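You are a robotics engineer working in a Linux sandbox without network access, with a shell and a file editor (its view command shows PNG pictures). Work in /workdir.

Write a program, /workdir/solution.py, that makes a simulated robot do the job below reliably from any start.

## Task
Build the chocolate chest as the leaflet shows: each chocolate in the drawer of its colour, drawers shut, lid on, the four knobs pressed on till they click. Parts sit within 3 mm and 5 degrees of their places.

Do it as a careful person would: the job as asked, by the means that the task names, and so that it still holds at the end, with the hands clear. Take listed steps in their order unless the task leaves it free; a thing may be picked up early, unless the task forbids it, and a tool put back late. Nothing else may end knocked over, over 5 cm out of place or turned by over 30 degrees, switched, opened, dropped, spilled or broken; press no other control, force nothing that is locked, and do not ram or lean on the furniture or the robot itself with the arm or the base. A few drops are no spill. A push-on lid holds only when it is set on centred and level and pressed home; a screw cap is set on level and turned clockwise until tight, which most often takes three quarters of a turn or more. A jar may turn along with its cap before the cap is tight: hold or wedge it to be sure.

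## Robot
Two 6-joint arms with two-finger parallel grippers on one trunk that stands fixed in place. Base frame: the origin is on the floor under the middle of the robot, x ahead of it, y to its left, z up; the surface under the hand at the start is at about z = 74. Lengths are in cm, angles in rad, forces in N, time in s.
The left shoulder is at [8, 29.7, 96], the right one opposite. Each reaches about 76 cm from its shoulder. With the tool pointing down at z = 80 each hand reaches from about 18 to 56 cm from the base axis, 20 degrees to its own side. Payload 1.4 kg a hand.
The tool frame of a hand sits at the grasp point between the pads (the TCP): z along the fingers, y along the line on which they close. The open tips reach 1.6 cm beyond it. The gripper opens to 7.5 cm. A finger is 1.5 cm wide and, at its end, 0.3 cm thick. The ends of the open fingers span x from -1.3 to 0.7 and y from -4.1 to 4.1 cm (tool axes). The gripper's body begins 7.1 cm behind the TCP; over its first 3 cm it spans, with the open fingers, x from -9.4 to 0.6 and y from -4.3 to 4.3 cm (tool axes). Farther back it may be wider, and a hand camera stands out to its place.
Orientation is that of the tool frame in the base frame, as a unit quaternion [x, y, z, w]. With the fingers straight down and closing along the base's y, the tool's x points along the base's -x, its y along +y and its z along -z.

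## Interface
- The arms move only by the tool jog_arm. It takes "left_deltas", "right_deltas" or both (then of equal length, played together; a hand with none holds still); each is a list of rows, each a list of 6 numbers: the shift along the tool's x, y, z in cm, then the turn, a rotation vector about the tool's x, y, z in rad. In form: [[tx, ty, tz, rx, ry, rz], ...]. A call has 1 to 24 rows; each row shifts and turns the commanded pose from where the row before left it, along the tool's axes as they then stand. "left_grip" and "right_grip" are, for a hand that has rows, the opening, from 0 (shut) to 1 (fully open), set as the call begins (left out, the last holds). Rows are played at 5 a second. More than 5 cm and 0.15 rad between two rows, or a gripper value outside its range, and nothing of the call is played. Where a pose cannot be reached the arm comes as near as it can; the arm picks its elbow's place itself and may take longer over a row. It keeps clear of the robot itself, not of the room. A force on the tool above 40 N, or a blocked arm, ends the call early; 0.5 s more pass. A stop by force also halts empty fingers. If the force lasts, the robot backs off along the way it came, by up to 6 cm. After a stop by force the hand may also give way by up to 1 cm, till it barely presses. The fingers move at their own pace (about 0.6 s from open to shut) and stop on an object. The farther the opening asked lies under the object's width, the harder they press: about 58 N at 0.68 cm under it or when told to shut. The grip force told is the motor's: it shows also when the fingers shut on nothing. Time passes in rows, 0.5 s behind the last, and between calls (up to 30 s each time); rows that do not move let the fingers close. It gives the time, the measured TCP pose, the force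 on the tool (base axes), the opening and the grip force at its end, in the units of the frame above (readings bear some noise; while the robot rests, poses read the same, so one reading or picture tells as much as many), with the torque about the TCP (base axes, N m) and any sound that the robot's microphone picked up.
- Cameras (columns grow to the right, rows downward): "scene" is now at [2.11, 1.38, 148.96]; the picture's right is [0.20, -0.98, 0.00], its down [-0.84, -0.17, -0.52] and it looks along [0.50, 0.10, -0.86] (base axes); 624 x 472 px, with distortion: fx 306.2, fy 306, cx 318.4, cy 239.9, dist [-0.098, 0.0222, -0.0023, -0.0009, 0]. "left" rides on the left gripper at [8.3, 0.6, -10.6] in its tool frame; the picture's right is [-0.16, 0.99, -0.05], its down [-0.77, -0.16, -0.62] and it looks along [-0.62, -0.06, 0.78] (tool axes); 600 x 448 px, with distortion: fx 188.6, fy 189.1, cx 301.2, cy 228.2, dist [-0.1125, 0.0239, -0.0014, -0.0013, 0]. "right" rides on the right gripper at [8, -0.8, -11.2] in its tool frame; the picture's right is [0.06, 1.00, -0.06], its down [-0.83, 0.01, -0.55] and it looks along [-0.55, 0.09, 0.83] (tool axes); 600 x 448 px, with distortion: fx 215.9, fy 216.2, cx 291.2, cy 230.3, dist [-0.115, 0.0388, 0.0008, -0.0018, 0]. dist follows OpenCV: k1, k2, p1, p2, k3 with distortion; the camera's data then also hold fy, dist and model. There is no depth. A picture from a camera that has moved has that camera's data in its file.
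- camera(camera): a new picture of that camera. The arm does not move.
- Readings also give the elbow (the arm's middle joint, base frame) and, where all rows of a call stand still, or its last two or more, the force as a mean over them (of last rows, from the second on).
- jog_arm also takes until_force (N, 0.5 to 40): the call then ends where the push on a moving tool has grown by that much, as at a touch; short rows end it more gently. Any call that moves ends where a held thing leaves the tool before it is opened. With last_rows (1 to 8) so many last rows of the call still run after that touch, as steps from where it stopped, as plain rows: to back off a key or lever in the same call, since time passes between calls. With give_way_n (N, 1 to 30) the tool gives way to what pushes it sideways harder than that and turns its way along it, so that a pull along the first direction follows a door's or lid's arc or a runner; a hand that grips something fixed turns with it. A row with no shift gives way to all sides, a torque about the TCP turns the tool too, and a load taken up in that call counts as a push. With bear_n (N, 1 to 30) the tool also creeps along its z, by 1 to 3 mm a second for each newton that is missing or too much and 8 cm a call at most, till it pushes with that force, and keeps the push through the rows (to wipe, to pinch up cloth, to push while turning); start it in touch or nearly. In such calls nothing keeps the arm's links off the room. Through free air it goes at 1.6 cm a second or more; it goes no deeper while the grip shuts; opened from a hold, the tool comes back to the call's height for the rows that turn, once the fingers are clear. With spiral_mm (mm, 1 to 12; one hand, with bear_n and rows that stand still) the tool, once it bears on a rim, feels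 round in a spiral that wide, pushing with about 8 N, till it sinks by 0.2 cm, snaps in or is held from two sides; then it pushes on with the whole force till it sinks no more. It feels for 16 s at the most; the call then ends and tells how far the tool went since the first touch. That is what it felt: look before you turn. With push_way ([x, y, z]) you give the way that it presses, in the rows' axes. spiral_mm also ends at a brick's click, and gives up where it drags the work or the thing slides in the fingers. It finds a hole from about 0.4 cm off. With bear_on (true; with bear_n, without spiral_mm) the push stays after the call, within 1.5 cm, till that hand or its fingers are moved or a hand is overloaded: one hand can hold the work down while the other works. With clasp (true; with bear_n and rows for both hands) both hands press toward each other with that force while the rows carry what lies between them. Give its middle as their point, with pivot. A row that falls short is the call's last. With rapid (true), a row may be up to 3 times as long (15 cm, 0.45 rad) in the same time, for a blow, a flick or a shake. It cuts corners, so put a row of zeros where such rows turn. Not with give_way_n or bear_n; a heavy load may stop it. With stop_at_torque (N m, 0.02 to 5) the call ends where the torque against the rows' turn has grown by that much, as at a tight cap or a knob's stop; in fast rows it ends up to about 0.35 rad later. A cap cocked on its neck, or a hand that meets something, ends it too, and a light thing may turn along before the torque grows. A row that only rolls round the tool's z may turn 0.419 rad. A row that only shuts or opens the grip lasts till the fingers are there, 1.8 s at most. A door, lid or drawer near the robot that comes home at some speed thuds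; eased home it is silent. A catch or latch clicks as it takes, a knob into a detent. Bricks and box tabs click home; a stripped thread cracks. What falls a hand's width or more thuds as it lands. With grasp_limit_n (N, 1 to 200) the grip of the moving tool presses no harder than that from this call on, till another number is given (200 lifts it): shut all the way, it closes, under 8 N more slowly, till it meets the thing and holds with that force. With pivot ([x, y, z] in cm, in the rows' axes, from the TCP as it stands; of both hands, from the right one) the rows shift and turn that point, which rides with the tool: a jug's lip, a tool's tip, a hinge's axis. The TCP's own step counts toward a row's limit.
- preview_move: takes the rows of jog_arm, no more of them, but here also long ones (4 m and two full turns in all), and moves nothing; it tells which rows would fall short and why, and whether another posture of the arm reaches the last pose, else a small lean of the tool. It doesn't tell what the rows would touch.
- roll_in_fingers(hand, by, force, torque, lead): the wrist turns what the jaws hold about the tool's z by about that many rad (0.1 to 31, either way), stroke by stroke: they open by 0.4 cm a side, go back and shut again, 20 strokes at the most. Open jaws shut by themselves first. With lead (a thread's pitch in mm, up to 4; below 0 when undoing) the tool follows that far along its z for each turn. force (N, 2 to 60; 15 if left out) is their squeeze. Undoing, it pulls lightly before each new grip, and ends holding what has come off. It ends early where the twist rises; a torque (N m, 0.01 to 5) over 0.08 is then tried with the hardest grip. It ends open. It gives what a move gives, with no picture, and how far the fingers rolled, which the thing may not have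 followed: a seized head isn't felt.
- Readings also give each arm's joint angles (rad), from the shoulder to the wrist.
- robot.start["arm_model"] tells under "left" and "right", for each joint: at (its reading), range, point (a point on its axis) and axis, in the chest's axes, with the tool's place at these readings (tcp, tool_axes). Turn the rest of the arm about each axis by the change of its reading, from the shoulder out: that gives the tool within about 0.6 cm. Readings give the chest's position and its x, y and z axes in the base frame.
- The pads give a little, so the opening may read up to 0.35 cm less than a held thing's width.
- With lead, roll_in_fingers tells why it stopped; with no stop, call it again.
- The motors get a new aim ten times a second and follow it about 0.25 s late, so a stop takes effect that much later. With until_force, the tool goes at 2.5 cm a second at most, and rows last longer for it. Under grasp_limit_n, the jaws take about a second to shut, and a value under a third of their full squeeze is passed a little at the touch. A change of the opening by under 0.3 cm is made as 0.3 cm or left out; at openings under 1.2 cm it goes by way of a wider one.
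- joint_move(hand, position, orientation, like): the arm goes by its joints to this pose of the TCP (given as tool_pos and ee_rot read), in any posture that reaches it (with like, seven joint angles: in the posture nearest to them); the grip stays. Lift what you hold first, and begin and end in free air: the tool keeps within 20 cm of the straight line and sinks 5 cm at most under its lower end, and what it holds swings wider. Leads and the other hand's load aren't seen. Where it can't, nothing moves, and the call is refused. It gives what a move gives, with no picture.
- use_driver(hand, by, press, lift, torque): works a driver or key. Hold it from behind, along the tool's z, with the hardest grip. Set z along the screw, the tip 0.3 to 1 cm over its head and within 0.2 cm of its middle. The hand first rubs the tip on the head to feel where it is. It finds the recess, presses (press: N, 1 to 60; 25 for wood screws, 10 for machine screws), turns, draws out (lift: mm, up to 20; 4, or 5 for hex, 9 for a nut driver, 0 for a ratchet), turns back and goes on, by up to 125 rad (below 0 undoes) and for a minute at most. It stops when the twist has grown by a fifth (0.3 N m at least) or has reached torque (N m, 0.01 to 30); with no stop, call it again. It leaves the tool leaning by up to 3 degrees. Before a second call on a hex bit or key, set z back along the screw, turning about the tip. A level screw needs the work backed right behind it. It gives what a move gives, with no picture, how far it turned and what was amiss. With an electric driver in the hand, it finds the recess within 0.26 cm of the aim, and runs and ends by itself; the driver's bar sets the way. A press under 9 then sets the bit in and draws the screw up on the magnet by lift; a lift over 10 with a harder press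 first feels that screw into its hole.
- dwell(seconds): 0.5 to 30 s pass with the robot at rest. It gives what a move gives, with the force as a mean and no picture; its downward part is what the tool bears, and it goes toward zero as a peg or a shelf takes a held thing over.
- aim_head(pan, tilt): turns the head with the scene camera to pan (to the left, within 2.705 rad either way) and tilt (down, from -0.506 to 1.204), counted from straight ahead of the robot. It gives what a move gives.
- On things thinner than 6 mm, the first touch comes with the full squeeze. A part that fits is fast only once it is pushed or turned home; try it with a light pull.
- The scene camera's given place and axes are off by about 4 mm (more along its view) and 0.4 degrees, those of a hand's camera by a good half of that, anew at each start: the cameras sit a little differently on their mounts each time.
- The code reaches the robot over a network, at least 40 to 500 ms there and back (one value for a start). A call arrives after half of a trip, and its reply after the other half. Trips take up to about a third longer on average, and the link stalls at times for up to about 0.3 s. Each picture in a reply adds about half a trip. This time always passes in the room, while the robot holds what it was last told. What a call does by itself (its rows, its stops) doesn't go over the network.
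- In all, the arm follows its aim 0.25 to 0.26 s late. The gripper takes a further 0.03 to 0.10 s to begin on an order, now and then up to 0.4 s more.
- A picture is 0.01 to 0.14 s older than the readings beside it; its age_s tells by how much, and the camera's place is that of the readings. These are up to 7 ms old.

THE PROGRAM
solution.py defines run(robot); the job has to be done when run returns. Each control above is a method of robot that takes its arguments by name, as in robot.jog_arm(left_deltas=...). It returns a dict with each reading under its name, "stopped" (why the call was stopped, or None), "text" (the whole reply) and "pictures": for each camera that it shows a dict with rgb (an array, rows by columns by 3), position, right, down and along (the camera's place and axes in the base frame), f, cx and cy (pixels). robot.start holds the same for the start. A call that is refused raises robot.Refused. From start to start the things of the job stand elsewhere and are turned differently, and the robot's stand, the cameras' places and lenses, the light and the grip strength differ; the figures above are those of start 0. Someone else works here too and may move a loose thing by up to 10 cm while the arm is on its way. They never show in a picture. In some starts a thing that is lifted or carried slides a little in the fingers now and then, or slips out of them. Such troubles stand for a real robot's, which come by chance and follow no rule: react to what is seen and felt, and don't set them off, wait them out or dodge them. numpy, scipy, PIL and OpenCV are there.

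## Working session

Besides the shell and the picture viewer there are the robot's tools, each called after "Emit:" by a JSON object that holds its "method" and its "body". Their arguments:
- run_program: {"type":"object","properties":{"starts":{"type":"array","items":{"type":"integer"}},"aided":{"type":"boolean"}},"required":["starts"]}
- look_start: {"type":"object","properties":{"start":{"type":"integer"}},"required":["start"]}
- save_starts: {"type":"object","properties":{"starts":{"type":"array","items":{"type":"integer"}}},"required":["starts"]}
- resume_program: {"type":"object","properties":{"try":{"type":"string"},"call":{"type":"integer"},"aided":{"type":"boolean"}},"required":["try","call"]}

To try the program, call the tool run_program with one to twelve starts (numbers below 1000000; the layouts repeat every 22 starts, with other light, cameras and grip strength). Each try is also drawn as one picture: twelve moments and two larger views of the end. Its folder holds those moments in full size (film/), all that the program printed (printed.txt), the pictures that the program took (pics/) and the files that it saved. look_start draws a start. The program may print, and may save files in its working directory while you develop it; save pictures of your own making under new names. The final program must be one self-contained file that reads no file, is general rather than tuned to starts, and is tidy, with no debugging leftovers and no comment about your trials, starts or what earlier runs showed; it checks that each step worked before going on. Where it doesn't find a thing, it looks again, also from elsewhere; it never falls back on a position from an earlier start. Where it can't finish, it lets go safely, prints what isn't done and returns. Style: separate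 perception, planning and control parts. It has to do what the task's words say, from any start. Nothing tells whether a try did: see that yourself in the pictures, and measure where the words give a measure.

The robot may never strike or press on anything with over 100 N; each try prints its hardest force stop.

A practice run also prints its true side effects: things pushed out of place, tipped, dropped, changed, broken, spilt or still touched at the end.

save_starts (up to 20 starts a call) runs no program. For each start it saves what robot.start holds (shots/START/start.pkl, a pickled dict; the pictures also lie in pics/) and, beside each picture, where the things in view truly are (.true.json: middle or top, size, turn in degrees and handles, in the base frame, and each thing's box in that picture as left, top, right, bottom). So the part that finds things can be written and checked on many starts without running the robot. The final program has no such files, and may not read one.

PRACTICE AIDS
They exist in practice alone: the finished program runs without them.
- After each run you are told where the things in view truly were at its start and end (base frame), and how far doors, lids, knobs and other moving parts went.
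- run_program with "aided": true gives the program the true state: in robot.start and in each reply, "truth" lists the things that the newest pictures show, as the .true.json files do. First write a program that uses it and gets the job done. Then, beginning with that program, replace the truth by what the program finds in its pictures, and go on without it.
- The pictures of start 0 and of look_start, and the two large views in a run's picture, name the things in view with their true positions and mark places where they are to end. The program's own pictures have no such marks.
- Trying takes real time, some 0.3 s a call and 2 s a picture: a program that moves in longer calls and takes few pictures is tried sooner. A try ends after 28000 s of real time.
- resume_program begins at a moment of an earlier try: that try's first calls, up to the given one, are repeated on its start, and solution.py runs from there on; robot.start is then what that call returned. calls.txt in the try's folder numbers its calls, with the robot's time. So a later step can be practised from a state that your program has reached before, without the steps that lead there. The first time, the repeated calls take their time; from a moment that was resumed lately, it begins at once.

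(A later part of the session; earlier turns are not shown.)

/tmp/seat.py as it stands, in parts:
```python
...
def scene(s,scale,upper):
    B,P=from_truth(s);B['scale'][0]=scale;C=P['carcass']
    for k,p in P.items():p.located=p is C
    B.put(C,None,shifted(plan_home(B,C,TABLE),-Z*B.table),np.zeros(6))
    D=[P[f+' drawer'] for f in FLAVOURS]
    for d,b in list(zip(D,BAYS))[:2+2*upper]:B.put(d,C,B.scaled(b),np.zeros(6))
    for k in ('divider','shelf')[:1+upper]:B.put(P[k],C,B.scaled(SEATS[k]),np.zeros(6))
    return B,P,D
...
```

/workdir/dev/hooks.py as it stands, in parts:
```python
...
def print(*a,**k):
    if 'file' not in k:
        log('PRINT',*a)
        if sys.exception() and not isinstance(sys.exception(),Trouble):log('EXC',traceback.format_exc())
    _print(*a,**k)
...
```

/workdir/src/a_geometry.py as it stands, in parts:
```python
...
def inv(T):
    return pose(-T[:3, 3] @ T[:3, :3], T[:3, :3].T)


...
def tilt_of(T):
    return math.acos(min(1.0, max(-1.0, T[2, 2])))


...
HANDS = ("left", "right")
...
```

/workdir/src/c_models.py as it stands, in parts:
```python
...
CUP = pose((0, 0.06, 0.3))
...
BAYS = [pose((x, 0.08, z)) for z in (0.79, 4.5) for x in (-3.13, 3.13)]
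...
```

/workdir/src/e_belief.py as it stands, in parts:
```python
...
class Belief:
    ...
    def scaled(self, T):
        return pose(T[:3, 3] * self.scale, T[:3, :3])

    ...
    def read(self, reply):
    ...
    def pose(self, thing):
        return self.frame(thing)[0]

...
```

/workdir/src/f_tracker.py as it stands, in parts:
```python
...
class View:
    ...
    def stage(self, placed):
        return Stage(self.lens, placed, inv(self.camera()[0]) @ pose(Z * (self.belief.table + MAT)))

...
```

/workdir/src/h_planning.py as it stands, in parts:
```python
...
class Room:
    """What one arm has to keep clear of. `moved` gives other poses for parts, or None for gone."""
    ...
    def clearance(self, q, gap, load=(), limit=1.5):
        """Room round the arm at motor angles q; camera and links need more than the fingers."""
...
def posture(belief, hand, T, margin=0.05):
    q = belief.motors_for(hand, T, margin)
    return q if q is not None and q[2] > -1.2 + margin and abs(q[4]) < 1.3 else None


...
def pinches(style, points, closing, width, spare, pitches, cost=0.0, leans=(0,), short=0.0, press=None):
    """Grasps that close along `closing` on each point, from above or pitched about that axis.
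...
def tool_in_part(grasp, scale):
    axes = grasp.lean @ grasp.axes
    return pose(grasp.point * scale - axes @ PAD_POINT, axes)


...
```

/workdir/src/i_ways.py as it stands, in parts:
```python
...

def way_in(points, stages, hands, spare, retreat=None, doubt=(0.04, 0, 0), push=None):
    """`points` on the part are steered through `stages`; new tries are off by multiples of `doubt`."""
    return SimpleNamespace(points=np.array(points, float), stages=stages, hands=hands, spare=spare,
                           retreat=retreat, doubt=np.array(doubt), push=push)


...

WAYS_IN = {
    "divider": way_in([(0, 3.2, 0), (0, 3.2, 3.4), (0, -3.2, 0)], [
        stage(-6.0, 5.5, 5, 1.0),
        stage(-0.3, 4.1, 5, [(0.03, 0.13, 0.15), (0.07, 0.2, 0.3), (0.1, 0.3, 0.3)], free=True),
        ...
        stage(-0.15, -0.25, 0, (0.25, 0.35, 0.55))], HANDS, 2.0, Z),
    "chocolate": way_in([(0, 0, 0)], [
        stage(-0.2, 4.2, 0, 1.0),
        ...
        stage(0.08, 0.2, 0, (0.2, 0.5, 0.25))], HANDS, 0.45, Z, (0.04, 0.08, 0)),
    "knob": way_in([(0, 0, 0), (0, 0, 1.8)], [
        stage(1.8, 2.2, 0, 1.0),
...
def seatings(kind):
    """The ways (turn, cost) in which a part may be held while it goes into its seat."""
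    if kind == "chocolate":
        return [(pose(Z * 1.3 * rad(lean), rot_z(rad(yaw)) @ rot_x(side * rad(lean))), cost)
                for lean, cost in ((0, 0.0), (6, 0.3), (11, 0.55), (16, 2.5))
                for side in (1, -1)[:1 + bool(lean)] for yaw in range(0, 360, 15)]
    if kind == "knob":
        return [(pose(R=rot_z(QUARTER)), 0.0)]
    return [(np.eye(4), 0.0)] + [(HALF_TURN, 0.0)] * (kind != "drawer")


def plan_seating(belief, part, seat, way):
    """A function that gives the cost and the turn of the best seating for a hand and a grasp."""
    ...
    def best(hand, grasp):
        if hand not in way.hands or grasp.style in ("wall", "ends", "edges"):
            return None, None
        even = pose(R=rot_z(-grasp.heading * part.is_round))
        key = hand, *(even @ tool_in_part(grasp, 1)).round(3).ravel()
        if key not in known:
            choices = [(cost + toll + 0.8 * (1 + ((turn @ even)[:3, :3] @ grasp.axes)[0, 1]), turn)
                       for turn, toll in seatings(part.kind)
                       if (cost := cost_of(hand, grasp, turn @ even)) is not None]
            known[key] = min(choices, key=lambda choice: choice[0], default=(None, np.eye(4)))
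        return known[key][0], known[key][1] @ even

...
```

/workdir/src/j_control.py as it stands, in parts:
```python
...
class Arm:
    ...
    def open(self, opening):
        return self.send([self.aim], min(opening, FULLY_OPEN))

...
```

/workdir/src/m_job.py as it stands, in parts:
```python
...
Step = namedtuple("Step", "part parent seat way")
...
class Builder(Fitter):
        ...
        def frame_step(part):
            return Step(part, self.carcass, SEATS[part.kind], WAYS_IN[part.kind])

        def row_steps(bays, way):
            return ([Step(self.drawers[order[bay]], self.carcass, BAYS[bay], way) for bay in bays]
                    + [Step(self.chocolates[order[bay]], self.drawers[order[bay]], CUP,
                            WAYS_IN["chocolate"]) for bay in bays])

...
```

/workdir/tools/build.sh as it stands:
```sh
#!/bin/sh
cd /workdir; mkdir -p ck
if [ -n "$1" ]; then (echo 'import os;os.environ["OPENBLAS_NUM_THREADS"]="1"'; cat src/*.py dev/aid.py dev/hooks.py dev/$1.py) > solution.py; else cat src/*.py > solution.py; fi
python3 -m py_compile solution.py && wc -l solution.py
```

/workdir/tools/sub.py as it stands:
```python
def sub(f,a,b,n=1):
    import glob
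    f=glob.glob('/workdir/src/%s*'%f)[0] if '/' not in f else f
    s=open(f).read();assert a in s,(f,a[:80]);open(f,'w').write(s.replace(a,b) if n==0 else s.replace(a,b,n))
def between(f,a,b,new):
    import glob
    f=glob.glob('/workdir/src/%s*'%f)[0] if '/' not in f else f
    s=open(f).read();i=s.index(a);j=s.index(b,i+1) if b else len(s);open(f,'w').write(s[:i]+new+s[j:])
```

```bash
cd /workdir; cat src/l_fitting.py src/m_job.py; cat /tmp/seat.py; cat /tmp/cs.py
```

```text
# =============================================================================
# Skills 3: fitting parts into the chest
# =============================================================================

PRESS_FORCES = (4, 7, 10, 14, 18, 23, 29)


class Fitter(Worker):
    def place_on(self, parent, local):
        return self.belief.pose(parent) @ self.belief.scaled(local)

    def watch(self, arm, part, *others):
        view = self.look(arm, part, *others, self.carcass)
        if part.parent == arm.hand:
            self.check_hold(arm, part, view)
        if view.denies(self.carcass) and not track_part(view, self.carcass, 2.0):
            raise Trouble("the chest is not where it was")
        return view

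    def go_to_chest(self, arm, tool, opening=None):
        """Travel to the chest, and make sure that nobody has moved it meanwhile."""
        chest, before = self.carcass, self.belief.pose(self.carcass)
        self.go(arm, tool, opening)
        view = self.look(arm, chest, *filter(None, [arm.holding()]))
        if (view.denies(chest) and not track_part(view, chest, 2.0)
                or separation(before, self.belief.pose(chest))[0] > 1.5):
            self.survey()
            raise Trouble("the chest has been moved")

    def look_from_side(self, arm, plate):
        """A hand sees a plate that it holds only edge on, so the other hand looks at its face."""
        helper, T = self.arms[other(arm.hand)], self.belief.pose(plate)
        q = plan_view(self.belief, helper.hand, T[:3, 3] + Z, 29, along=T[:3, 0])
        if q is not None and helper.travel(q, FULLY_OPEN):
            self.belief.loosen(plate, freedom(plate) * 0.3)
            self.look(helper, plate, self.carcass)
        self.park([helper.hand])

    def steer(self, arm, part, parent, local, points, step):
        """Move, look and correct till points of the held part are where `local` puts them."""
        def goal():
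            place = self.place_on(parent, local)
            tool = place @ inv(part.local)
            return tool, gauge(tool, apply(place, points * self.belief.scale),
                               self.belief.pose(parent)[:3, :3], step.tolerance)

        chest = self.belief.pose(self.carcass)
        for _ in range(4 if step.free else 2):
            tool, care = goal()
            if step.free:
                arm.trim(tool, care * 1.2)
            else:
                arm.glide([tool], step=0.35, care=care)
            self.watch(arm, part, parent)
            if arm.miss(*goal()) < 1:
                return True
            if separation(chest, self.belief.pose(self.carcass))[0] > 0.35:
                return False
        return step.free and arm.miss(*goal()) < 2.5

    def guide(self, arm, step, aim, turn):
        """Lead a held part through the stages of its way; False where it catches."""
        part, parent = step.part, step.parent
        self.watch(arm, part, parent)
        if part is self.divider:
            self.look_from_side(arm, part)
        if part.kind == "knob":
            self.back_chest(parent)
        self.link.clicks, points = 0, apply(inv(turn), step.way.points)
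        through = all(self.steer(arm, part, parent, aim @ stage_.offset @ turn, points, stage_)
                      for stage_ in step.way.stages[1:])
        if part.kind != "knob":
            return through
        part.fast = (through or self.link.clicks > 0) and self.press_home(arm, part, parent)
        return part.fast

    def insert(self, step):
        """Fetch a part and put it into its seat; where it catches, draw back and aim anew."""
        belief, part, parent, seat, way = self.belief, *step
        seating = plan_seating(belief, part, self.place_on(parent, seat), way)
        arm = self.fetch(part, lambda hand, grasp: seating(hand, grasp)[0])
        turn = seating(arm.hand, arm.grasp)[1]

        def tool_at(stage_):
            return self.place_on(parent, seat @ stage_.offset @ turn) @ inv(part.local)

        self.go_to_chest(arm, tool_at(way.stages[0]))
        rest = belief.scaled(seat) @ pose(R=rot_z(yaw_of(turn)))
        part.haunt, is_in = (parent, rest), False
        for step_aside in (0, 1, -1, 2, -2):
            try:
                is_in = self.guide(arm, step, seat @ pose(way.doubt * step_aside), turn)
            finally:
                if not is_in and arm.holding():
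                    arm.glide([tool_at(stage_) for stage_ in way.stages[1::-1]])
            if is_in:
                short = (inv(self.place_on(parent, seat)) @ belief.pose(part))[1, 3]
                self.let_go(arm, part, parent, shifted(rest, Y * short * (part.kind == "drawer")),
                            way.spare, way.retreat)
                return self.check_seat(arm, part)
        part.tumbled = part.is_round
        raise Trouble(f"the {part.name} does not go in")

    def check_seat(self, arm, part):
        """Look at a part that has been let go; from above, if it does not show from here."""
        view = self.watch(arm, part, part.parent)
        if not view.confirms(part):
            view = self.inspect(part, hand=arm.hand, along=Z)
        if view.denies(part) and view.fits[part].fill < 0.8:
            self.belief.lose(part)
            raise Trouble(f"the {part.name} has not stayed in its seat")

    def back_chest(self, drawer):
        """Set the right hand's fingertips against the back wall, behind a drawer's peg."""
        belief, arm, chest = self.belief, self.arms["right"], self.carcass
        tool, opening = plan_backing(belief, chest, drawer)
        if tool is None:
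            raise Trouble("the right hand does not get behind the chest")
        if (np.array(separation(arm.tool, belief.pose(chest) @ tool)) > (1.5, 0.1)).any():
            self.go(arm, belief.pose(chest) @ shifted(tool, 1.2 * Y), opening)
        self.look(arm, chest)
        arm.glide([belief.pose(chest) @ shifted(tool, -0.05 * Y)], step=0.4)
        self.look(arm, chest)

    def press_home(self, arm, knob, drawer):
        """Press a knob against the backing hand, ever harder till it clicks.

        If no click is heard, a light pull tells: a knob that is fast takes the drawer along.
        """
        backer, push = self.arms["right"], self.belief.pose(self.carcass)[:3, 1]
        rest = {arm: arm.q, backer: backer.q}
        for force in PRESS_FORCES:
            if self.link.clicks or not clasp(rest, {arm: push * force, backer: -push * force}):
                break
        clasp(rest, dict.fromkeys(rest, np.zeros(3)))
        if self.link.clicks:
            return True
        arm.glide([shifted(arm.tool, -0.9 * push)], step=0.3)
        self.watch(arm, knob, drawer)
        return separation(self.belief.pose(knob), self.place_on(drawer, PEG))[0] < 0.15

    def push_home(self, step):
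        """Push a part that lies in the chest to the back, with both fingertips."""
        belief, arm, part, push = self.belief, self.use("left"), step.part, step.way.push
        seat = belief.scaled(step.seat)
        tips = seat @ pose(push.point * belief.scale, tool_axes(QUARTER, rad(44)))

        def tool(ahead, up=0.0):
            return belief.pose(self.carcass) @ shifted(tips, (0, ahead, up)) @ pose((0.6, 0, -FINGER_TIP))

        for beyond in (0.15, 0.3, 0.45):
            start = min(part.local[1, 3] - seat[1, 3], 0) - 1.2
            start -= 1.9 * any(kin.kind == "knob" for kin in belief.family(part))
            self.go(arm, tool(start), push.opening)
            arm.trim(tool(start), tool_gauge(tool(start), (0.1 + 0.1 * push.opening, ) * 2 + (0.3,)))
            arm.glide([tool(beyond)], step=0.35, care=tool_gauge(tool(beyond), 0.2))
            belief.put(part, self.carcass, seat, freedom(part) * 0.2)
            arm.glide([tool(start), tool(start - 0.5, 3.0)], step=1.5)
            self.go(arm, belief.pose(self.carcass) @ seat @ push.lookout, FULLY_OPEN)
            self.check_seat(arm, part)
            if self.sits(step):
                return
        belief.attach(part, None)
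        raise Trouble(f"the {part.name} does not go home")

    def sits(self, step):
        """Whether a part was in its seat when last seen. It cannot be too deep or too far back."""
        part = step.part
        off = inv(self.belief.scaled(step.seat)) @ part.local
        distance = norm(np.clip(off[:3, 3], (-1, -1, 0), (1, part.is_round, 1)))
        return (part.located and part.parent is step.parent and not part.tumbled
                and (part.fast or part.kind != "knob")
                and distance < (0.18 if step.way.push else 0.28) and tilt_of(off) < rad(4)
                and norm(off[:3, 3]) < 0.6)


# =============================================================================
# The job
# =============================================================================

Step = namedtuple("Step", "part parent seat way")
TRIES = 10
OTHER_GAZES = (dict(pan=0.15, tilt=0.65), dict(pan=0.6, tilt=0.8), dict(pan=-0.25, tilt=0.8))


class Builder(Fitter):
    def __init__(self, robot):
        super().__init__(robot)
        self.steps, self.divider_kept = [], False

    def prepare(self):
        """Read the leaflet, find the parts and learn the errors of both arms."""
        for hand in HANDS:
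            self.arms[hand].sweep([PARKED[hand]])
        self.steps = self.leaflet_steps(self.read_order())
        self.survey()
        for hand in HANDS:
            self.calibrate(self.use(hand))

    def read_order(self):
        votes = Counter()
        for gaze in (OVERVIEW, *OTHER_GAZES):
            self.link.call("aim_head", **gaze)
            votes.update(read_leaflet(self.view("scene")))
            (order, best), (_, second) = votes.most_common(2)
            if best > 1.15 * second:
                self.link.call("aim_head", **OVERVIEW)
                return order
        raise Trouble("the leaflet cannot be read")

    def leaflet_steps(self, order):
        """What the leaflet shows, in its order; `order` gives each bay's colour."""
        def frame_step(part):
            return Step(part, self.carcass, SEATS[part.kind], WAYS_IN[part.kind])

        def row_steps(bays, way):
            return ([Step(self.drawers[order[bay]], self.carcass, BAYS[bay], way) for bay in bays]
                    + [Step(self.chocolates[order[bay]], self.drawers[order[bay]], CUP,
                            WAYS_IN["chocolate"]) for bay in bays])

        return [frame_step(self.divider), *row_steps((1, 0), WAYS_IN["lower drawer"]),
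                frame_step(self.shelf), *row_steps((3, 2), WAYS_IN["upper drawer"]),
                frame_step(self.lid),
                *(Step(knob, self.drawers[order[bay]], PEG, WAYS_IN["knob"])
                  for knob, bay in zip(self.knobs, (1, 0, 3, 2)))]

    def make_room(self, wanted):
        """Have the chest stand at its building place, with nothing but `wanted` near its front."""
        belief, chest = self.belief, self.carcass
        self.locate(chest)
        if self.home is None:
            self.home = plan_home(belief, chest, self.table)
        self.home[2, 3] = belief.table
        astray = (np.array(separation(belief.pose(chest), self.home)) > (2.5, 0.2)).any()
        astray &= self.lid.parent is not chest
        place, margin = (self.home, 2.0) if astray else (belief.pose(chest), 1.0)
        for part in in_the_way(belief, chest, place, margin):
            if part is not self.stand and (astray or part is not wanted):
                self.move(part, self.stations(part))
        if astray:
            self.move(chest, [(self.home, 0)])

    def fit(self, step):
        part = step.part
        for earlier in self.steps[:[s.part for s in self.steps].index(part)]:
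            if earlier.part.parent is not earlier.parent:
                self.fit(earlier)
        self.locate(part)
        self.make_room(part)
        if part is self.divider and part.parent is None and abs(self.belief.pose(part)[2, 0]) > 0.75:
            self.hold_out(part)
        if not (self.sits(step) or step.way.push and part.parent is step.parent):
            self.insert(step)
        if step.way.push:
            self.push_home(step)
        if not self.sits(step):
            part.tumbled = part.kind == "chocolate"
            raise Trouble(f"the {part.name} does not sit right")

    def check_front(self):
        """Look at the finished chest, and put right what has moved."""
        arm, chest = self.use("left"), self.carcass
        lookout = pose((0, -8.5, 10.5), tool_axes(QUARTER, rad(35)))
        self.go_to_chest(arm, self.belief.pose(chest) @ lookout, FULLY_OPEN)
        self.watch(arm, self.lid, *self.drawers.values())
        for step in self.steps:
            if step.part.kind in ("drawer", "lid") and not self.sits(step):
                self.fit(step)

    def recover(self):
        """Empty the hands and see anew where everything is.

        The divider cannot stand by itself, so it gets a second chance in the hand.
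        """
        for arm in self.arms.values():
            if arm.holding() is self.divider:
                self.divider_kept = not self.divider_kept
                if self.divider_kept:
                    continue
            if arm.holding():
                self.put_aside(arm)
        self.survey()
        for part in self.belief.parts:
            if part.tumbled:
                self.locate(part)

    def persist(self, action, *arguments):
        """Try again after a setback, or after a picture that the fitting could make nothing of."""
        for attempt in range(TRIES):
            try:
                if attempt and self.steps:
                    self.recover()
                return action(*arguments)
            except (Trouble, ValueError, ArithmeticError, cv2.error) as trouble:
                print(f"Setback: {trouble}.")
        raise Trouble("too many setbacks in one step")

    def build(self):
        self.persist(self.prepare)
        for step in self.steps:
            self.persist(self.fit, step)
        self.persist(self.check_front)

    def clear_hands(self):
        for arm in self.arms.values():
            with suppress(Trouble):
                if arm.holding():
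                    self.put_aside(arm)
        with suppress(Trouble):
            self.park()


def run(robot):
    builder = Builder(robot)
    try:
        builder.build()
        print("The chest is built.")
    except Trouble as trouble:
        missing = [step.part.name for step in builder.steps if not builder.sits(step)]
        print(f"Stopped: {trouble}. Not done: {', '.join(missing) or 'the checks'}.")
    finally:
        builder.clear_hands()
exec(open('/workdir/dev/lib2.py').read())
def scene(s,scale,upper):
    B,P=from_truth(s);B['scale'][0]=scale;C=P['carcass']
    for k,p in P.items():p.located=p is C
    B.put(C,None,shifted(plan_home(B,C,TABLE),-Z*B.table),np.zeros(6))
    D=[P[f+' drawer'] for f in FLAVOURS]
    for d,b in list(zip(D,BAYS))[:2+2*upper]:B.put(d,C,B.scaled(b),np.zeros(6))
    for k in ('divider','shelf')[:1+upper]:B.put(P[k],C,B.scaled(SEATS[k]),np.zeros(6))
    return B,P,D
if __name__=='__main__':
  for bay in range(4):
    B,P,D=scene(0,float(sys.argv[1]),bay>1);seat=B.pose(D[bay])@B.scaled(shifted(CUP,(0,-.05,.25)))
    for h in HANDS:
        room=Room(B,h,None,False)
        for lean in (0,6,11):
            o=[]
            for pitch in (-10,0,10,20,30,42):
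                g=next(pinches('round',[1.55*Z],Y,2.72,1.8,(pitch,)));best=None
                for yaw in range(0,360,10):
                    for side in (1,-1)[:1+bool(lean)]:
                        U=seat@pose(Z*1.3*rad(lean),rot_z(rad(yaw))@rot_x(side*rad(lean)))@tool_in_part(g,B.scale)
                        q=posture(B,h,U,.15);q2=posture(B,h,shifted(U,4*Z))
                        if q is None or q2 is None:continue
                        gs=gripper_shape(round(2.72*B.scale+.3,1));tipless=shifted(U,Z*0)
                        b=B.robot_bodies(h,q,2.72*B.scale+.3)
                        pts=apply(U,gs.skin[gs.skin[:,2]<1.0])
                        c=min(room.clearance(q,2.72*B.scale+.3),1)
                        c=min([gap_between(x,y,1.) for x in b[:2] for y in [(Shape(sh.solids[:4]) if len(sh.solids)==7 else sh,T,k) for sh,T,k in room.bodies[:-1]]]) if c>-.35 else c
                        V=inv(seat)@U
                        if best is None or c>best[0]:best=(c,math.degrees(math.atan2(-V[1,1],-V[0,1])),max(posture_cost(q),posture_cost(q2)))
                o.append('p%d:'%pitch+('--' if best is None else '%.2f h%d q%.1f'%best))
            print(bay,h[0],'l%d'%lean,' | '.join(o))
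exec(open('/workdir/dev/lib2.py').read())
import re
rows=[]
for d in sorted(sum([glob.glob('runs/%s_*'%a) for a in sys.argv[1:]],[])):
    if not os.path.exists(d+'/log.txt'):continue
    cur=None
    for l in open(d+'/log.txt'):
        m=re.match(r'\[(\d+) \d+s\] STEER (\w+) chocolate \[([^]]*)\] (\w+)',l)
        if m:
            z=float(m[3].split()[1])
            if cur is None and z==1.2 and os.path.exists(f:=d+'/ov/%03d.pkl'%int(m[1])):
                o=pickle.load(open(f,'rb'));it={k:(T,s) for k,T,s,*_ in o[5]};hand=o[0]
                D,s=it['drawer',m[2]];C=inv(D)@it['chocolate',m[2]][0];U=inv(D)@it[hand][0];K=inv(it['carcass',None][0])@D
                cl=[]
                for y,zz in((-.2,.45),(.08,.2)):
                    V=shifted(U,np.array([0,y+.06,.3+zz+1.3*tilt_of(C)])*s-C[:3,3])
                    cl.append(min(gap_between((gripper_shape(round(o[4],1)),D@V,1),(shape_of(*k),T,s),1.) for k,(T,_) in it.items() if k!=hand and k[0] in('drawer','carcass','shelf','divider')))
                cur=dict(run=d[5:].replace('start',''),h=hand[0],up=int(K[2,3]>3),x=int(K[0,3]>0),pitch=math.degrees(math.atan2(-U[2,0],-U[2,2])),head=math.degrees(math.atan2(-U[1,1],-U[0,1])),lean=math.degrees(tilt_of(C)),cl=min(cl),f='',s=s,t='');rows.append(cur)
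            if cur and m[4]=='False':cur['f']+={3.4:'a',1.2:'b',.45:'c',.2:'d'}.get(z,'?')
        elif cur and ('PRINT' in l or 'TRUE' in l):cur['t']=re.sub(' +',' ',l.split('chocolate')[-1].strip());cur=None
for r in sorted(rows,key=lambda r:r['cl']):print('%(run)s %(h)s u%(up)d x%(x)d p%(pitch).0f h%(head).0f l%(lean).0f c%(cl).2f %(f)s %(t)s'%r)
```

```bash
cd /workdir; python3 /tmp/cs.py 046 | cut -c1-100; time python3 /tmp/seat.py 0.92
```

```text
046_45 l u1 x0 p43 h14 l7 c-0.35 ccccc does not go in.
046_52 r u1 x1 p21 h-0 l1 c-0.31 ddcdd does not go in.
046_45 l u0 x0 p30 h75 l6 c-0.27 ccccb does not go in.
046_46 r u0 x1 p9 h75 l6 c-0.23  [ 1.2 -2.7 0.1] 0
046_44 l u0 x1 p31 h-77 l7 c-0.21  [-0.5 1.1 0.9] 0
046_51 l u0 x1 p32 h-74 l5 c-0.21 d [-0.3 -2.2 0.7] 0
046_47 l u0 x0 p11 h-74 l6 c-0.19  does not sit right.
046_46 r u1 x0 p20 h60 l1 c-0.17  [ 0.4 -0.5 1.2] 0
046_47 l u0 x0 p10 h-75 l11 c-0.17  [-0.2 0.7 0.5] 0
046_47 r u0 x1 p-0 h90 l6 c-0.16 d [ 0.9 -0.5 0.5] 0
046_50 l u1 x0 p21 h0 l1 c-0.12 dc [-0.3 1.1 1.1] 0
046_45 l u0 x0 p8 h-76 l6 c-0.08  [ 0.3 -2.2 -0.1] 0
046_50 r u0 x1 p9 h76 l6 c-0.08  [ 1. -4.5 0.2] 0
046_44 r u0 x0 p29 h75 l5 c-0.04  [1.4 1.1 0.9] 0
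046_47 l u1 x1 p21 h1 l0 c-0.02  [ 0.1 -0.5 1.2] 0
046_52 l u0 x1 p-1 h90 l7 c0.02  [-0.8 -2.7 2.3] 90
046_47 l u1 x0 p21 h-1 l1 c0.04  [-0.9 -0. 1.2] 0
046_44 l u1 x1 p31 h-0 l1 c0.04  [0.8 1. 2.1] 0
046_51 r u0 x0 p32 h75 l6 c0.05  [ 1.7 -1.4 0.7] 0
046_46 l u0 x0 p11 h-75 l6 c0.06  [-0.4 -2.2 0.1] 0
046_46 l u1 x1 p22 h-0 l0 c0.07  [ 0.3 -1.5 1.2] 0
046_50 r u0 x0 p32 h76 l6 c0.08  [ 2.4 -0.9 0.2] 0
046_49 l u0 x0 p10 h-75 l11 c0.08  [-0.8 2.3 0.6] 0
046_45 l u1 x1 p22 h-1 l1 c0.08  [ 1.9 -0.6 0.3] 0
046_49 l u0 x0 p10 h-76 l6 c0.09  does not sit right.
046_44 l u1 x0 p33 h1 l1 c0.10  [0.8 1.8 2.1] 0
046_52 l u1 x1 p21 h-0 l1 c0.10  [-0.1 -0.5 0.8] 0
046_52 l u1 x0 p22 h-0 l0 c0.14  [1.4 0.8 0.8] 0
046_52 l u0 x0 p11 h-75 l6 c0.16 c [ 0.1 -2.6 0.3] 0
046_50 l u1 x1 p21 h-1 l0 c0.16  [-0.3 -1.8 1.1] 0
046_49 l u0 x1 p9 h75 l6 c0.18  [ 2.1 -2.2 0.6] 0
046_45 r u0 x1 p11 h90 l5 c0.30  [-0.8 0.7 -0.1] 0
046_49 l u1 x0 p16 h-0 l1 c0.37 c [-1. -3. 1.6] 0
046_49 r u1 x1 p11 h0 l1 c0.38  [-0.7 -0.7 1.6] 0
0 l l0 p-10:-0.46 h90 q0.5 | p0:-0.13 h-90 q0.3 | p10:-0.18 h-100 q0.5 | p20:-0.23 h80 q0.2 | p30:0.23 h70 q0.1 | p42:-0.09 h70 q0.1
0 l l6 p-10:-0.41 h120 q1.1 | p0:0.27 h-90 q0.2 | p10:0.30 h-80 q0.1 | p20:-0.02 h90 q0.2 | p30:0.16 h80 q0.1 | p42:-0.00 h80 q0.2
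0 l l11 p-10:-0.41 h110 q0.2 | p0:0.25 h-100 q0.2 | p10:0.28 h-100 q0.4 | p20:0.14 h100 q0.2 | p30:0.13 h90 q0.2 | p42:0.02 h90 q0.3
0 r l0 p-10:-0.35 h-170 q0.2 | p0:-0.27 h-10 q0.3 | p10:-0.36 h-170 q1.1 | p20:-0.23 h80 q0.0 | p30:0.23 h70 q0.0 | p42:-0.09 h70 q0.0
0 r l6 p-10:-0.02 h180 q0.2 | p0:-0.04 h180 q0.2 | p10:-0.07 h180 q0.2 | p20:-0.02 h90 q0.0 | p30:0.16 h80 q0.0 | p42:-0.00 h80 q0.0
0 r l11 p-10:-0.22 h170 q0.1 | p0:-0.21 h170 q0.1 | p10:-0.24 h180 q0.2 | p20:0.14 h100 q0.0 | p30:0.13 h90 q0.0 | p42:0.02 h90 q0.0
1 l l0 p-10:-0.46 h-90 q0.5 | p0:-0.13 h90 q0.3 | p10:-0.18 h100 q0.5 | p20:-0.23 h-80 q0.2 | p30:0.23 h-70 q0.1 | p42:-0.09 h-70 q0.2
1 l l6 p-10:-0.42 h-120 q1.1 | p0:0.27 h90 q0.2 | p10:0.30 h80 q0.1 | p20:-0.02 h-90 q0.2 | p30:0.16 h-80 q0.1 | p42:-0.00 h-80 q0.2
1 l l11 p-10:-0.40 h-110 q0.2 | p0:0.25 h100 q0.2 | p10:0.28 h100 q0.4 | p20:0.14 h-100 q0.2 | p30:0.13 h-90 q0.2 | p42:0.02 h-90 q0.3
1 r l0 p-10:-0.14 h160 q0.1 | p0:-0.12 h130 q0.1 | p10:-0.18 h100 q0.0 | p20:-0.41 h-10 q0.2 | p30:-0.10 h-20 q0.9 | p42:-0.28 h-10 q0.6
1 r l6 p-10:-0.02 h180 q0.2 | p0:0.27 h90 q0.0 | p10:0.30 h80 q0.0 | p20:-0.10 h0 q0.1 | p30:-0.22 h-9 q0.2 | p42:-0.24 h0 q0.2
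1 r l11 p-10:-0.17 h130 q0.1 | p0:0.25 h100 q0.0 | p10:0.28 h100 q0.0 | p20:-0.06 h80 q0.0 | p30:-0.14 h10 q0.1 | p42:-0.26 h0 q0.2
2 l l0 p-10:-0.04 h-90 q0.5 | p0:0.31 h-90 q0.5 | p10:0.56 h90 q0.5 | p20:0.53 h-90 q1.0 | p30:0.43 h-90 q1.7 | p42:0.16 h90 q1.1
2 l l6 p-10:0.02 h-100 q0.2 | p0:0.31 h-90 q0.2 | p10:0.48 h100 q0.2 | p20:0.53 h100 q0.2 | p30:0.32 h-90 q0.3 | p42:0.20 h90 q0.3
2 l l11 p-10:0.14 h-100 q0.2 | p0:0.25 h-100 q0.2 | p10:0.35 h-100 q0.4 | p20:0.36 h-100 q0.9 | p30:0.23 h100 q0.7 | p42:0.02 h90 q0.3
2 r l0 p-10:0.22 h180 q0.3 | p0:0.22 h0 q0.9 | p10:0.56 h90 q0.3 | p20:0.50 h90 q0.0 | p30:0.39 h90 q0.0 | p42:0.16 h90 q0.0
2 r l6 p-10:-0.00 h-170 q0.7 | p0:0.10 h100 q3.3 | p10:0.48 h100 q0.2 | p20:0.53 h100 q0.0 | p30:0.32 h90 q0.0 | p42:0.20 h90 q0.0
2 r l11 p-10:-0.12 h149 q0.2 | p0:0.22 h100 q2.1 | p10:0.35 h100 q0.1 | p20:0.36 h100 q0.0 | p30:0.23 h100 q0.0 | p42:0.02 h90 q0.0
3 l l0 p-10:-0.04 h90 q0.4 | p0:0.31 h90 q0.4 | p10:0.56 h90 q0.5 | p20:0.53 h90 q0.9 | p30:0.43 h90 q1.6 | p42:0.16 h-90 q1.3
3 l l6 p-10:0.02 h100 q0.2 | p0:0.31 h90 q0.2 | p10:0.48 h-100 q0.2 | p20:0.53 h-100 q0.2 | p30:0.32 h90 q0.3 | p42:0.20 h-90 q0.4
3 l l11 p-10:0.14 h100 q0.2 | p0:0.25 h100 q0.2 | p10:0.35 h-100 q0.2 | p20:0.36 h-100 q0.2 | p30:0.23 h-100 q0.7 | p42:0.02 h-90 q0.3
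3 r l0 p-10:0.22 h180 q0.2 | p0:0.31 h90 q0.1 | p10:0.56 h90 q0.0 | p20:0.53 h90 q0.0 | p30:0.43 h90 q0.0 | p42:-0.06 h0 q0.2
3 r l6 p-10:0.02 h100 q1.8 | p0:0.31 h90 q0.1 | p10:0.48 h100 q0.0 | p20:0.48 h100 q0.0 | p30:0.32 h90 q0.0 | p42:0.08 h10 q0.2
3 r l11 p-10:0.14 h100 q1.3 | p0:0.25 h100 q0.0 | p10:0.35 h100 q0.0 | p20:0.36 h100 q0.0 | p30:0.13 h90 q0.0 | p42:-0.01 h20 q0.2
real	0m29.854s
user	0m29.480s
sys	0m0.060s
```

```bash
cd /workdir; cat src/c_models.py; cat tools/sub.py; cat dev/x3.py
```

```text
# The parts at scale 1. Each has its origin in the middle of its foot and its front toward -y.

def carcass_solids():
    side, wall, front, back, floor, rail, ledge, top = 6.15, 6.47, -3.38, 3.5, 0.79, 1.45, 4.24, 9.04
    solids = [box("white", (-7.49, 7.49), (-4.62, 4.62), (0, floor)),
              box("pink", (-wall, wall), (back, 3.82), (floor, top)),
              box("white", (-0.39, 0.39), (front, -3.14), (floor, rail))]
    for s in (-1, 1):
        solids += [box("pink", (s * side, s * wall), (front, back), (floor, top)),
                   box("white", (s * 5.9, s * side), (front, back), (floor, ledge), traced=False),
                   box("pink", (s * 5.93, s * side), (front, -3.13), (ledge, 8.6), traced=False),
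                   box("white", (s * 0.18, s * 0.39), (-3.14, back), (floor, rail)),
                   box("white", (s * 0.18, s * 0.39), (2.7, back), (rail, ledge))]
        solids += [box("white", (s * wall, s * (wall + 0.015)), (y, y + 1.25), (floor, top - 0.01))
                   for y in -2.79 + 2.367 * np.arange(3)]
    return solids + [box("white", (x, x + 1.25), (3.82, 3.835), (floor, top - 0.01))
                     for x in -5.56 + 2.467 * np.arange(5)]


def drawer_solids(colour):
    return [box(colour, (-2.666, 2.666), (-3.385, -3.065), (0, 3.29)),
            box(colour, (-2.666, 2.666), (3.185, 3.385), (0, 3.29)),
            box(colour, (-2.666, -2.46), (-3.065, 3.185), (0, 3.29)),
            box(colour, (2.46, 2.666), (-3.065, 3.185), (0, 3.29)),
            box(colour, (-2.46, 2.46), (-3.065, 3.185), (0, 0.3), traced=False),
            turned("gold", [(0.2, 0), (0.2, 0.25), (0.2, 0.5)], PEG),
            turned(colour, [(1.73, 0.3), (1.73, 1.01)], pose((0, 0.06, 0)), traced=False)]


def shelf_solids():
    return [box("white", (-6.08, 6.08), (-3.21, 3.21), (0, 0.26)),
            box("white", (-0.36, 0.36), (-3.21, 3.21), (0.26, 3.8)),
            box("white", (-6.08, -5.87), (-3.21, 3.21), (0.26, 3.8)),
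            box("white", (5.87, 6.08), (-3.21, 3.21), (0.26, 3.8))]


def lid_solids():
    return [box("pink", (-6.86, 6.86), (-4.0, 4.0), (0, 1.1)),
            box("gold", (-6.87, 6.87), (-0.7, 0.7), (0, 1.11)),
            box("gold", (-0.7, 0.7), (-4.01, 4.01), (0, 1.11)),
            turned("gold", [(2.2, 1.1), (2.2, 2.2), (1.5, 3.1)], traced=False)]


def stand_solids():
    return [box("wood", (-2.0, 2.0), (-4.5, 4.5), (MAT, STAND_FLOOR)),
            box("wood", (-0.5, -0.2), (-3.8, 3.8), (STAND_FLOOR, 1.8), traced=False),
            box("wood", (0.2, 0.5), (-3.8, 3.8), (STAND_FLOOR, 1.8), traced=False)]


@lru_cache(maxsize=None)
def shape_of(kind, flavour=None):
    if kind == "drawer":
        return Shape(drawer_solids(flavour))
    if kind == "chocolate":
        return Shape([turned(flavour, [(1.33, 0), (1.36, 0.75), (1.36, 1.5), (1.19, 1.89),
                                       (0.76, 2.17), (0.1, 2.27)])])
    if kind == "knob":
        return Shape([turned("gold", [(0.73, 0), (0.733, 0.43), (0.73, 0.86)]),
                      turned("gold", [(0.85, 0.86), (0.853, 1.27), (0.85, 1.68), (0.47, 1.79),
                                      (0.05, 1.84)])])
    if kind == "divider":
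        return Shape([box("gold", (-0.14, 0.14), (-3.22, 3.22), (0, 3.44))])
    return Shape({"carcass": carcass_solids, "shelf": shelf_solids, "lid": lid_solids,
                  "stand": stand_solids}[kind]())


MAIN_COLOUR = {"carcass": "pink", "lid": "pink", "shelf": "white"}
BACK_WALL = 3.83
STAND_FLOOR = 0.65
MAT = 0.09
PEG = pose((0, -3.385, 1.69), rot_x(math.pi / 2))
CUP = pose((0, 0.06, 0.3))
SEATS = {"divider": pose((0, 0.18, 0.79)), "shelf": pose((0, 0.18, 4.24)),
         "lid": pose((0, 0.22, 8.2))}
BAYS = [pose((x, 0.08, z)) for z in (0.79, 4.5) for x in (-3.13, 3.13)]

# The ways in which a part can lie on the table other than upright.
UPRIGHT = np.eye(3)
TIPPED = {"carcass": [rot_x(rad(-95.5)), rot_x(rad(98.5)), rot_y(rad(97)), rot_y(rad(-97))],
          "drawer": [rot_x(-QUARTER), rot_y(QUARTER), rot_y(-QUARTER), rot_y(math.pi)],
          "shelf": [rot_x(QUARTER), rot_y(QUARTER), rot_x(math.pi)],
          "divider": [rot_y(QUARTER)],
          "chocolate": [rot_x(QUARTER), rot_x(math.pi)],
          "knob": [rot_x(QUARTER), rot_x(math.pi)],
          "lid": [], "stand": []}

# The robot. A finger is given by cuts across it: z, its span in x, and its thickness at both edges.

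PAD_MIDDLE = -0.05
FINGER_TIP = 1.6
FINGER_CUTS = ((FINGER_TIP, -0.62, 0.5, 0.2, 0.26), (-1.2, -2.6, 0.55, 0.45, 0.82),
               (-4.8, -5.6, 0.6, 1.6, 2.33), (-7.1, -9.2, 0.6, 2.4, 2.5))


def finger_solids(gap, side):
    rings = [[(x, PAD_MIDDLE + side * (gap / 2 + y), z)
              for x, thick in ((x0, t0), (x1, t1)) for y in (0, thick)]
             for z, x0, x1, t0, t1 in FINGER_CUTS]
    return [hull("black", lower + upper, traced=i == 0)
            for i, (lower, upper) in enumerate(zip(rings, rings[1:]))]


@lru_cache(maxsize=None)
def gripper_shape(gap):
    return Shape(finger_solids(gap, -1) + finger_solids(gap, 1) + [
        box("black", (-9.4, 0.8), (-4.6, 4.6), (-10.1, -6.6), traced=False),
        box("black", (-9.3, -6.5), (-4.6, 4.6), (-6.6, -5.3), traced=False),
        box("black", (-8.2, -0.6), (-3.8, 3.8), (-20, -10.1), traced=False)])


@lru_cache(maxsize=None)
def link_shape(length, radius):
    profile = [(radius, z) for z in np.linspace(-3.5, length + 3.5, 4)]
    return Shape([turned("unknown", profile, traced=False)])


CAMERA_CUT = ((-1.1, -0.1), (-1.1, -1.0), (-0.2, -3.3), (1.7, -3.3), (1.7, -0.1))
CAMERA_SHAPE = Shape([hull("black", [(x, y, z) for x in (-1.7, 1.7) for y, z in CAMERA_CUT],
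                           traced=False)], 1.0)


def link_poses(hand, q):
    """The arm's links, and the motor that stands out at the wrist, as cylinders with poses."""
    _, (_, shoulder, elbow, knuckle, wrist, _), axes = chain(hand, q)
    for start, span, radius in ((shoulder, elbow - shoulder, 5.0), (elbow, knuckle - elbow, 5.5),
                                (knuckle, wrist - knuckle, 5.5), (wrist, 7 * axes[4], 4.0)):
        R = rot_z(math.atan2(span[1], span[0])) @ rot_y(math.acos(unit(span)[2]))
        yield link_shape(round(norm(span)), radius), pose(start, R)
def sub(f,a,b,n=1):
    import glob
    f=glob.glob('/workdir/src/%s*'%f)[0] if '/' not in f else f
    s=open(f).read();assert a in s,(f,a[:80]);open(f,'w').write(s.replace(a,b) if n==0 else s.replace(a,b,n))
def between(f,a,b,new):
    import glob
    f=glob.glob('/workdir/src/%s*'%f)[0] if '/' not in f else f
    s=open(f).read();i=s.index(a);j=s.index(b,i+1) if b else len(s);open(f,'w').write(s[:i]+new+s[j:])
def experiment(job,name):
    if name is None:
        job.persist(job.prepare);log(job.belief.scale,job.belief.table);checkpoint(job,'-1')
    try:
        for n,step in list(enumerate(job.steps))[int(name)+1 if name else 0:]:
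            job.persist(job.fit,step);checkpoint(job,str(n))
        job.persist(job.check_front);[true_seat(job,s) for s in job.steps];print('DONE')
    except Trouble as t:print(t)
    job.clear_hands()
TRIES=5
```

```bash
cd /workdir; grep -n "def true_seat" -A14 dev/hooks.py dev/aid.py | cut -c1-220; for s in 44 46 47 49 50 52; do echo $s; grep TRUE runs/046_start$s/log.txt | tail -15 | grep choc | cut -c1-90; done
```

```text
dev/hooks.py:66:def true_seat(job,step):
dev/hooks.py-67-    L=parse_truth(SPY.truth or []);B=job.belief;C=[T for k,T,t in L if k=='carcass']
dev/hooks.py-68-    if not C:return
dev/hooks.py-69-    want=B.scaled(step.seat) if step.parent is job.carcass else B.scaled([s.seat for s in job.steps if s.part is step.parent][0])@B.scaled(step.seat)
dev/hooks.py-70-    want=apply(want,step.part.shape.middle*B.scale)
dev/hooks.py-71-    c=[((apply(inv(C[0]),t['centre'])-want)*10,t['tilt']) for k,T,t in L if k==step.part.name]
dev/hooks.py-72-    if c:e,t=min(c,key=lambda x:norm(x[0]));log('TRUE',step.part.name,e.round(1),t)
dev/hooks.py-73-def _steer(s,r,arm,p,par,local,pts,step):
dev/hooks.py-74-    pl=s.place_on(par,local);R=s.belief.pose(par)[:3,:3];k=s.belief.scale
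dev/hooks.py-75-    e=(apply(s.belief.pose(p),pts*k)-apply(pl,pts*k))@R*10
dev/hooks.py-76-    log('STEER',p.name,step.offset[1:3,3],r,e[0].round(1),e[-1].round(1),'F',np.round(SPY.last[arm.hand+'_ft_force']))
dev/hooks.py-77-wrap_method(Fitter,'steer',None,_steer)
dev/hooks.py-78-wrap_method(Fitter,'insert',None,lambda s,r,st:log('INSERTED',st.part.name,mm(inv(s.belief.scaled(st.seat))@st.part.local)))
dev/hooks.py-79-wrap_method(Fitter,'push_home',None,lambda s,r,st:log('SHUT',st.part.name,mm(inv(s.belief.scaled(st.seat))@st.part.local)))
dev/hooks.py-80-wrap_method(Builder,'fit',None,lambda s,r,st:true_seat(s,st))
44
[919 1588s] TRUE purple chocolate [-0.6  1.6  0.9] 0
[919 1588s] TRUE red chocolate [ 1.4 -0.9  0.9] 0
[919 1588s] TRUE blue chocolate [0.8 1.6 2. ] 0
[919 1588s] TRUE green chocolate [0.7 1.3 2. ] 0
46
[1292 2278s] TRUE green chocolate [0.5 0.8 0.1] 0
[1292 2278s] TRUE blue chocolate [-0.3 -0.7  0.1] 0
[1292 2278s] TRUE red chocolate [ 0.3 -2.   1.2] 0
[1292 2278s] TRUE purple chocolate [-0.3 -0.7  1.2] 0
47
[1179 1805s] TRUE purple chocolate [0.  0.9 0.5] 0
[1179 1805s] TRUE red chocolate [-0.9 -0.   0.5] 0
[1179 1805s] TRUE blue chocolate [0.8 0.3 1.2] 0
[1179 1805s] TRUE green chocolate [-0.3  2.1  1.2] 0
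49
[1102 1965s] TRUE red chocolate [-0.5  0.7  1.6] 0
[1102 1965s] TRUE purple chocolate [ 0.9 -0.5  1.6] 0
50
[1134 1943s] TRUE purple chocolate [-0.9 -0.2  0.2] 0
[1134 1943s] TRUE red chocolate [1.  0.2 0.2] 0
[1134 1943s] TRUE blue chocolate [0.6 1.1 1.1] 0
[1134 1943s] TRUE green chocolate [0.4 2.3 1.1] 0
52
```

```bash
cd /workdir; cat > /tmp/e.py <<'EOF'
exec(open('/workdir/tools/sub.py').read())
sub('i_','''def way_in(points, stages, hands, spare, retreat=None, doubt=(0.04, 0, 0), push=None):
    """`points` on the part are steered through `stages`; new tries are off by multiples of `doubt`."""
    return SimpleNamespace(points=np.array(points, float), stages=stages, hands=hands, spare=spare,
                           retreat=retreat, doubt=np.array(doubt), push=push)
''','''def way_in(points, stages, hands, spare, retreat=None, doubt=(0.04, 0, 0), push=None, pitches=None):
    """`points` on the part are steered through `stages`; new tries are off by steps of `doubt`."""
    return SimpleNamespace(points=np.array(points, float), stages=stages, hands=hands, spare=spare,
                           retreat=retreat, doubt=np.array(doubt), push=push, pitches=pitches)
''')
sub('i_','''

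WAYS_IN = {''','''

def chocolate_way(forward, pitches):
    return way_in([(0, 0, 0)], [
        stage(-forward, 4.2, 0, 1.0),
        stage(-forward, 3.4, 0, (0.12, 0.2, 0.4), free=True),
        stage(-forward, 1.2, 0, (0.07, 0.1, 0.2), free=True),
        stage(-forward, 0.45, 0, (0.15, 0.25, 0.35)),
        stage(0, 0.2, 0, (0.2, 0.5, 0.25))], HANDS, 0.45, Z, (0.04, 0.08, 0), pitches=pitches)


WAYS_IN = {''')
between('i_','    "chocolate": way_in([(0, 0, 0)], [','    "knob": way_in','''    "lower chocolate": chocolate_way(0.1, (0, 10)),
    "upper chocolate": chocolate_way(0.03, (0, 10, 20, 30)),
''')
between('i_','                for lean, cost in ((0, 0.0)','    if kind == "knob"','''                for lean, cost in ((0, 0.0), (6, 0.3), (11, 0.7))
                for side in (1, -1)[:1 + bool(lean)] for yaw in (-10, -5, 0, 5, 10, 170, 175, 180, 185, 190)]
''')
sub('i_','''        if hand not in way.hands or grasp.style in ("wall", "ends", "edges"):
''','''        if (hand not in way.hands or grasp.style in ("wall", "ends", "edges")
                or way.pitches and grasp.pitch not in way.pitches):
''')
between('m_','        def row_steps(bays, way):','                frame_step(self.lid),','''        def row_steps(bays, row):
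            drawers = [Step(self.drawers[order[bay]], self.carcass, BAYS[bay],
                            WAYS_IN[f"{row} drawer"]) for bay in bays]
            return drawers + [Step(self.chocolates[order[bay]], self.drawers[order[bay]], CUP,
                                   WAYS_IN[f"{row} chocolate"]) for bay in bays]

        return [frame_step(self.divider), *row_steps((1, 0), "lower"),
                frame_step(self.shelf), *row_steps((3, 2), "upper"),
''')
EOF
python3 /tmp/e.py; grep -n '"chocolate"\]' dev/*.py /tmp/pl.py | grep WAYS | cut -c1-150; head -c 600 dev/lib2.py; cat /tmp/pl.py
cat > /tmp/seat2.py <<'EOF'
exec(open('/tmp/seat.py').read().split("if __name__")[0])
for s,scale in ((0,.91),(3,1.0),(7,1.05),(12,.95)):
  for bay in range(4):
    B,P,D=scene(s,scale,bay>1);seat=B.pose(D[bay])@B.scaled(CUP);way=WAYS_IN[('lower','upper')[bay>1]+' chocolate'];ch=P['red chocolate']
    f=plan_seating(B,ch,seat,way);o=[]
    for h in HANDS:
        room=Room(B,h,None,False)
        for pitch in way.pitches:
            g=next(pinches('round',[1.55*Z],Y,2.72,1.8,(pitch,)))
            c,turn=f(h,g)
            if c is None:continue
            cl=[]
            for st in way.stages[2:]:
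                U=seat@B.scaled(st.offset)@turn@tool_in_part(g,B.scale);q=posture(B,h,U,0)
                cl.append(room.clearance(q,2.72*B.scale))
            V=inv(seat)@U
            o.append('%s p%d c%.1f h%d l%d %s'%(h[0],pitch,c,round(math.degrees(math.atan2(-V[1,1],-V[0,1]))),round(math.degrees(tilt_of(turn))),'/'.join('%.0f'%(x*100) for x in cl)))
    print(s,scale,bay,' | '.join(o))
EOF
tools/build.sh x3; python3 /tmp/seat2.py
```

```text
import os
os.environ['OPENBLAS_NUM_THREADS']='1'
import pickle,glob,json,time,sys
for f in sorted(glob.glob('/workdir/src/*.py')): exec(compile(open(f).read(),f,'exec'))
exec(compile(open('/workdir/dev/aid.py').read(),'/workdir/dev/aid.py','exec'))
def from_truth(s):
    st=pickle.load(open('/workdir/shots/%d/start.pkl'%s,'rb'));B=Belief(st);seen=[];P={}
    tr=[]
    for f in sorted(glob.glob('/workdir/shots/%d/pics/*.true.json'%s)):
        t=json.load(open(f));tr+=t.get('things',t) if isinstance(t,dict) else t
    B['scale'][0]=truth_scale(tr);L=parse_truth(tr);B['table'][0]=np.median([T[2,exec(open('/workdir/dev/lib2.py').read())
S=[int(a) for a in sys.argv[1:]] or sorted(int(s) for s in os.listdir('/workdir/shots') if s.isdigit())
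for s in S:
    B,P=from_truth(s);o=[]
    for k,p in P.items():
        d=min(norm((B.pose(p)[:3,3]-ARM_BASE[h])[:2]) for h in HANDS)
        if d<60 or p.kind in('stand','divider'):continue
        leg=plan_pick(B,p,HANDS,lambda h,g:0,[])
        if leg is None or leg[1].pitch>45:o.append('%s %.1f %s'%(k,d,leg and leg[1].pitch or ('stroke' if plan_stroke(B,p) else None)))
    if o:print(s,o)
3248 solution.py
0 0.91 0 l p0 c2.9 h-90 l6 59/32/17 | l p10 c2.9 h-80 l6 63/31/8
0 0.91 1 l p0 c2.9 h90 l6 59/32/17 | l p10 c2.9 h80 l6 63/31/8 | r p0 c2.5 h90 l6 59/32/17 | r p10 c2.5 h80 l6 63/31/8
0 0.91 2 l p0 c2.9 h-90 l6 70/32/17 | l p10 c2.9 h80 l6 57/31/8 | r p0 c8.3 h100 l11 64/29/15 | r p10 c2.9 h80 l0 63/33/10
0 0.91 3 l p0 c2.9 h90 l6 70/32/17 | l p10 c2.9 h-80 l6 57/31/8 | r p0 c2.2 h90 l0 73/37/20 | r p10 c2.2 h80 l0 68/33/10
3 1.0 0 l p0 c3.1 h-95 l6 62/24/13 | l p10 c2.7 h-80 l6 72/41/16
3 1.0 1 l p0 c3.1 h95 l6 62/24/13 | l p10 c2.7 h80 l6 72/41/16 | r p0 c2.6 h95 l6 62/24/13 | r p10 c2.3 h80 l6 72/41/16
3 1.0 2 l p0 c2.7 h-90 l6 73/50/25 | l p10 c2.7 h80 l6 72/41/16 | l p20 c2.9 h80 l6 71/33/9 | l p30 c2.9 h80 l0 80/30/9 | r p0 c12.2 h100 l11 67/37/22 | r p10 c3.2 h80 l0 79/45/20 | r p20 c2.1 h80 l0 88/34/11 | r p30 c2.2 h80 l0 80/30/9
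3 1.0 3 l p0 c2.7 h90 l6 73/50/25 | l p10 c2.7 h-80 l6 72/41/16 | l p20 c2.9 h-80 l6 71/33/9 | l p30 c2.9 h-80 l0 80/30/9 | r p0 c1.9 h85 l0 72/37/29 | r p10 c1.9 h80 l0 81/45/20 | r p20 c2.1 h80 l0 88/34/11 | r p30 c2.2 h80 l0 66/30/9
7 1.05 0 l p0 c2.7 h-95 l6 66/35/25 | l p10 c2.6 h-80 l6 72/47/20
7 1.05 1 l p0 c2.7 h95 l6 66/36/25 | l p10 c2.6 h80 l6 72/47/20 | r p0 c2.3 h95 l6 66/36/25 | r p10 c2.1 h80 l6 72/47/20
7 1.05 2 l p0 c2.6 h-90 l6 85/47/29 | l p10 c2.6 h80 l6 78/47/20 | l p20 c2.8 h80 l6 79/37/12 | l p30 c2.7 h80 l0 90/35/14 | r p0 c11.2 h100 l11 74/39/25 | r p10 c2.9 h80 l0 85/51/25 | r p20 c2.0 h85 l0 98/38/18 | r p30 c2.0 h80 l0 90/35/14
7 1.05 3 l p0 c2.5 h90 l6 85/47/29 | l p10 c2.6 h-80 l6 78/47/20 | l p20 c2.8 h-80 l6 79/37/12 | l p30 c2.7 h-80 l0 90/35/14 | r p0 c1.8 h90 l0 85/54/34 | r p10 c1.7 h80 l0 92/51/25 | r p20 c2.0 h85 l0 98/38/18 | r p30 c2.0 h80 l0 74/35/14
12 0.95 0 l p0 c3.1 h-90 l6 68/32/8 | l p10 c2.8 h-80 l6 66/35/12
12 0.95 1 l p0 c3.1 h90 l6 68/31/9 | l p10 c2.8 h80 l6 66/35/12 | r p0 c2.7 h90 l6 68/31/9 | r p10 c2.4 h80 l6 66/35/12
12 0.95 2 l p0 c2.8 h-90 l6 68/39/20 | l p10 c2.8 h80 l6 66/35/12 | l p20 c3.0 h80 l6 63/28/5 | r p0 c9.0 h100 l11 61/33/18 | r p10 c2.9 h80 l0 70/38/15 | r p20 c2.2 h80 l0 82/28/7
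12 0.95 3 l p0 c2.8 h90 l6 68/39/20 | l p10 c2.8 h-80 l6 66/35/12 | l p20 c3.0 h-80 l6 63/28/5 | r p0 c2.1 h85 l0 69/33/24 | r p10 c2.0 h80 l0 70/38/15 | r p20 c2.2 h80 l0 82/28/7
```

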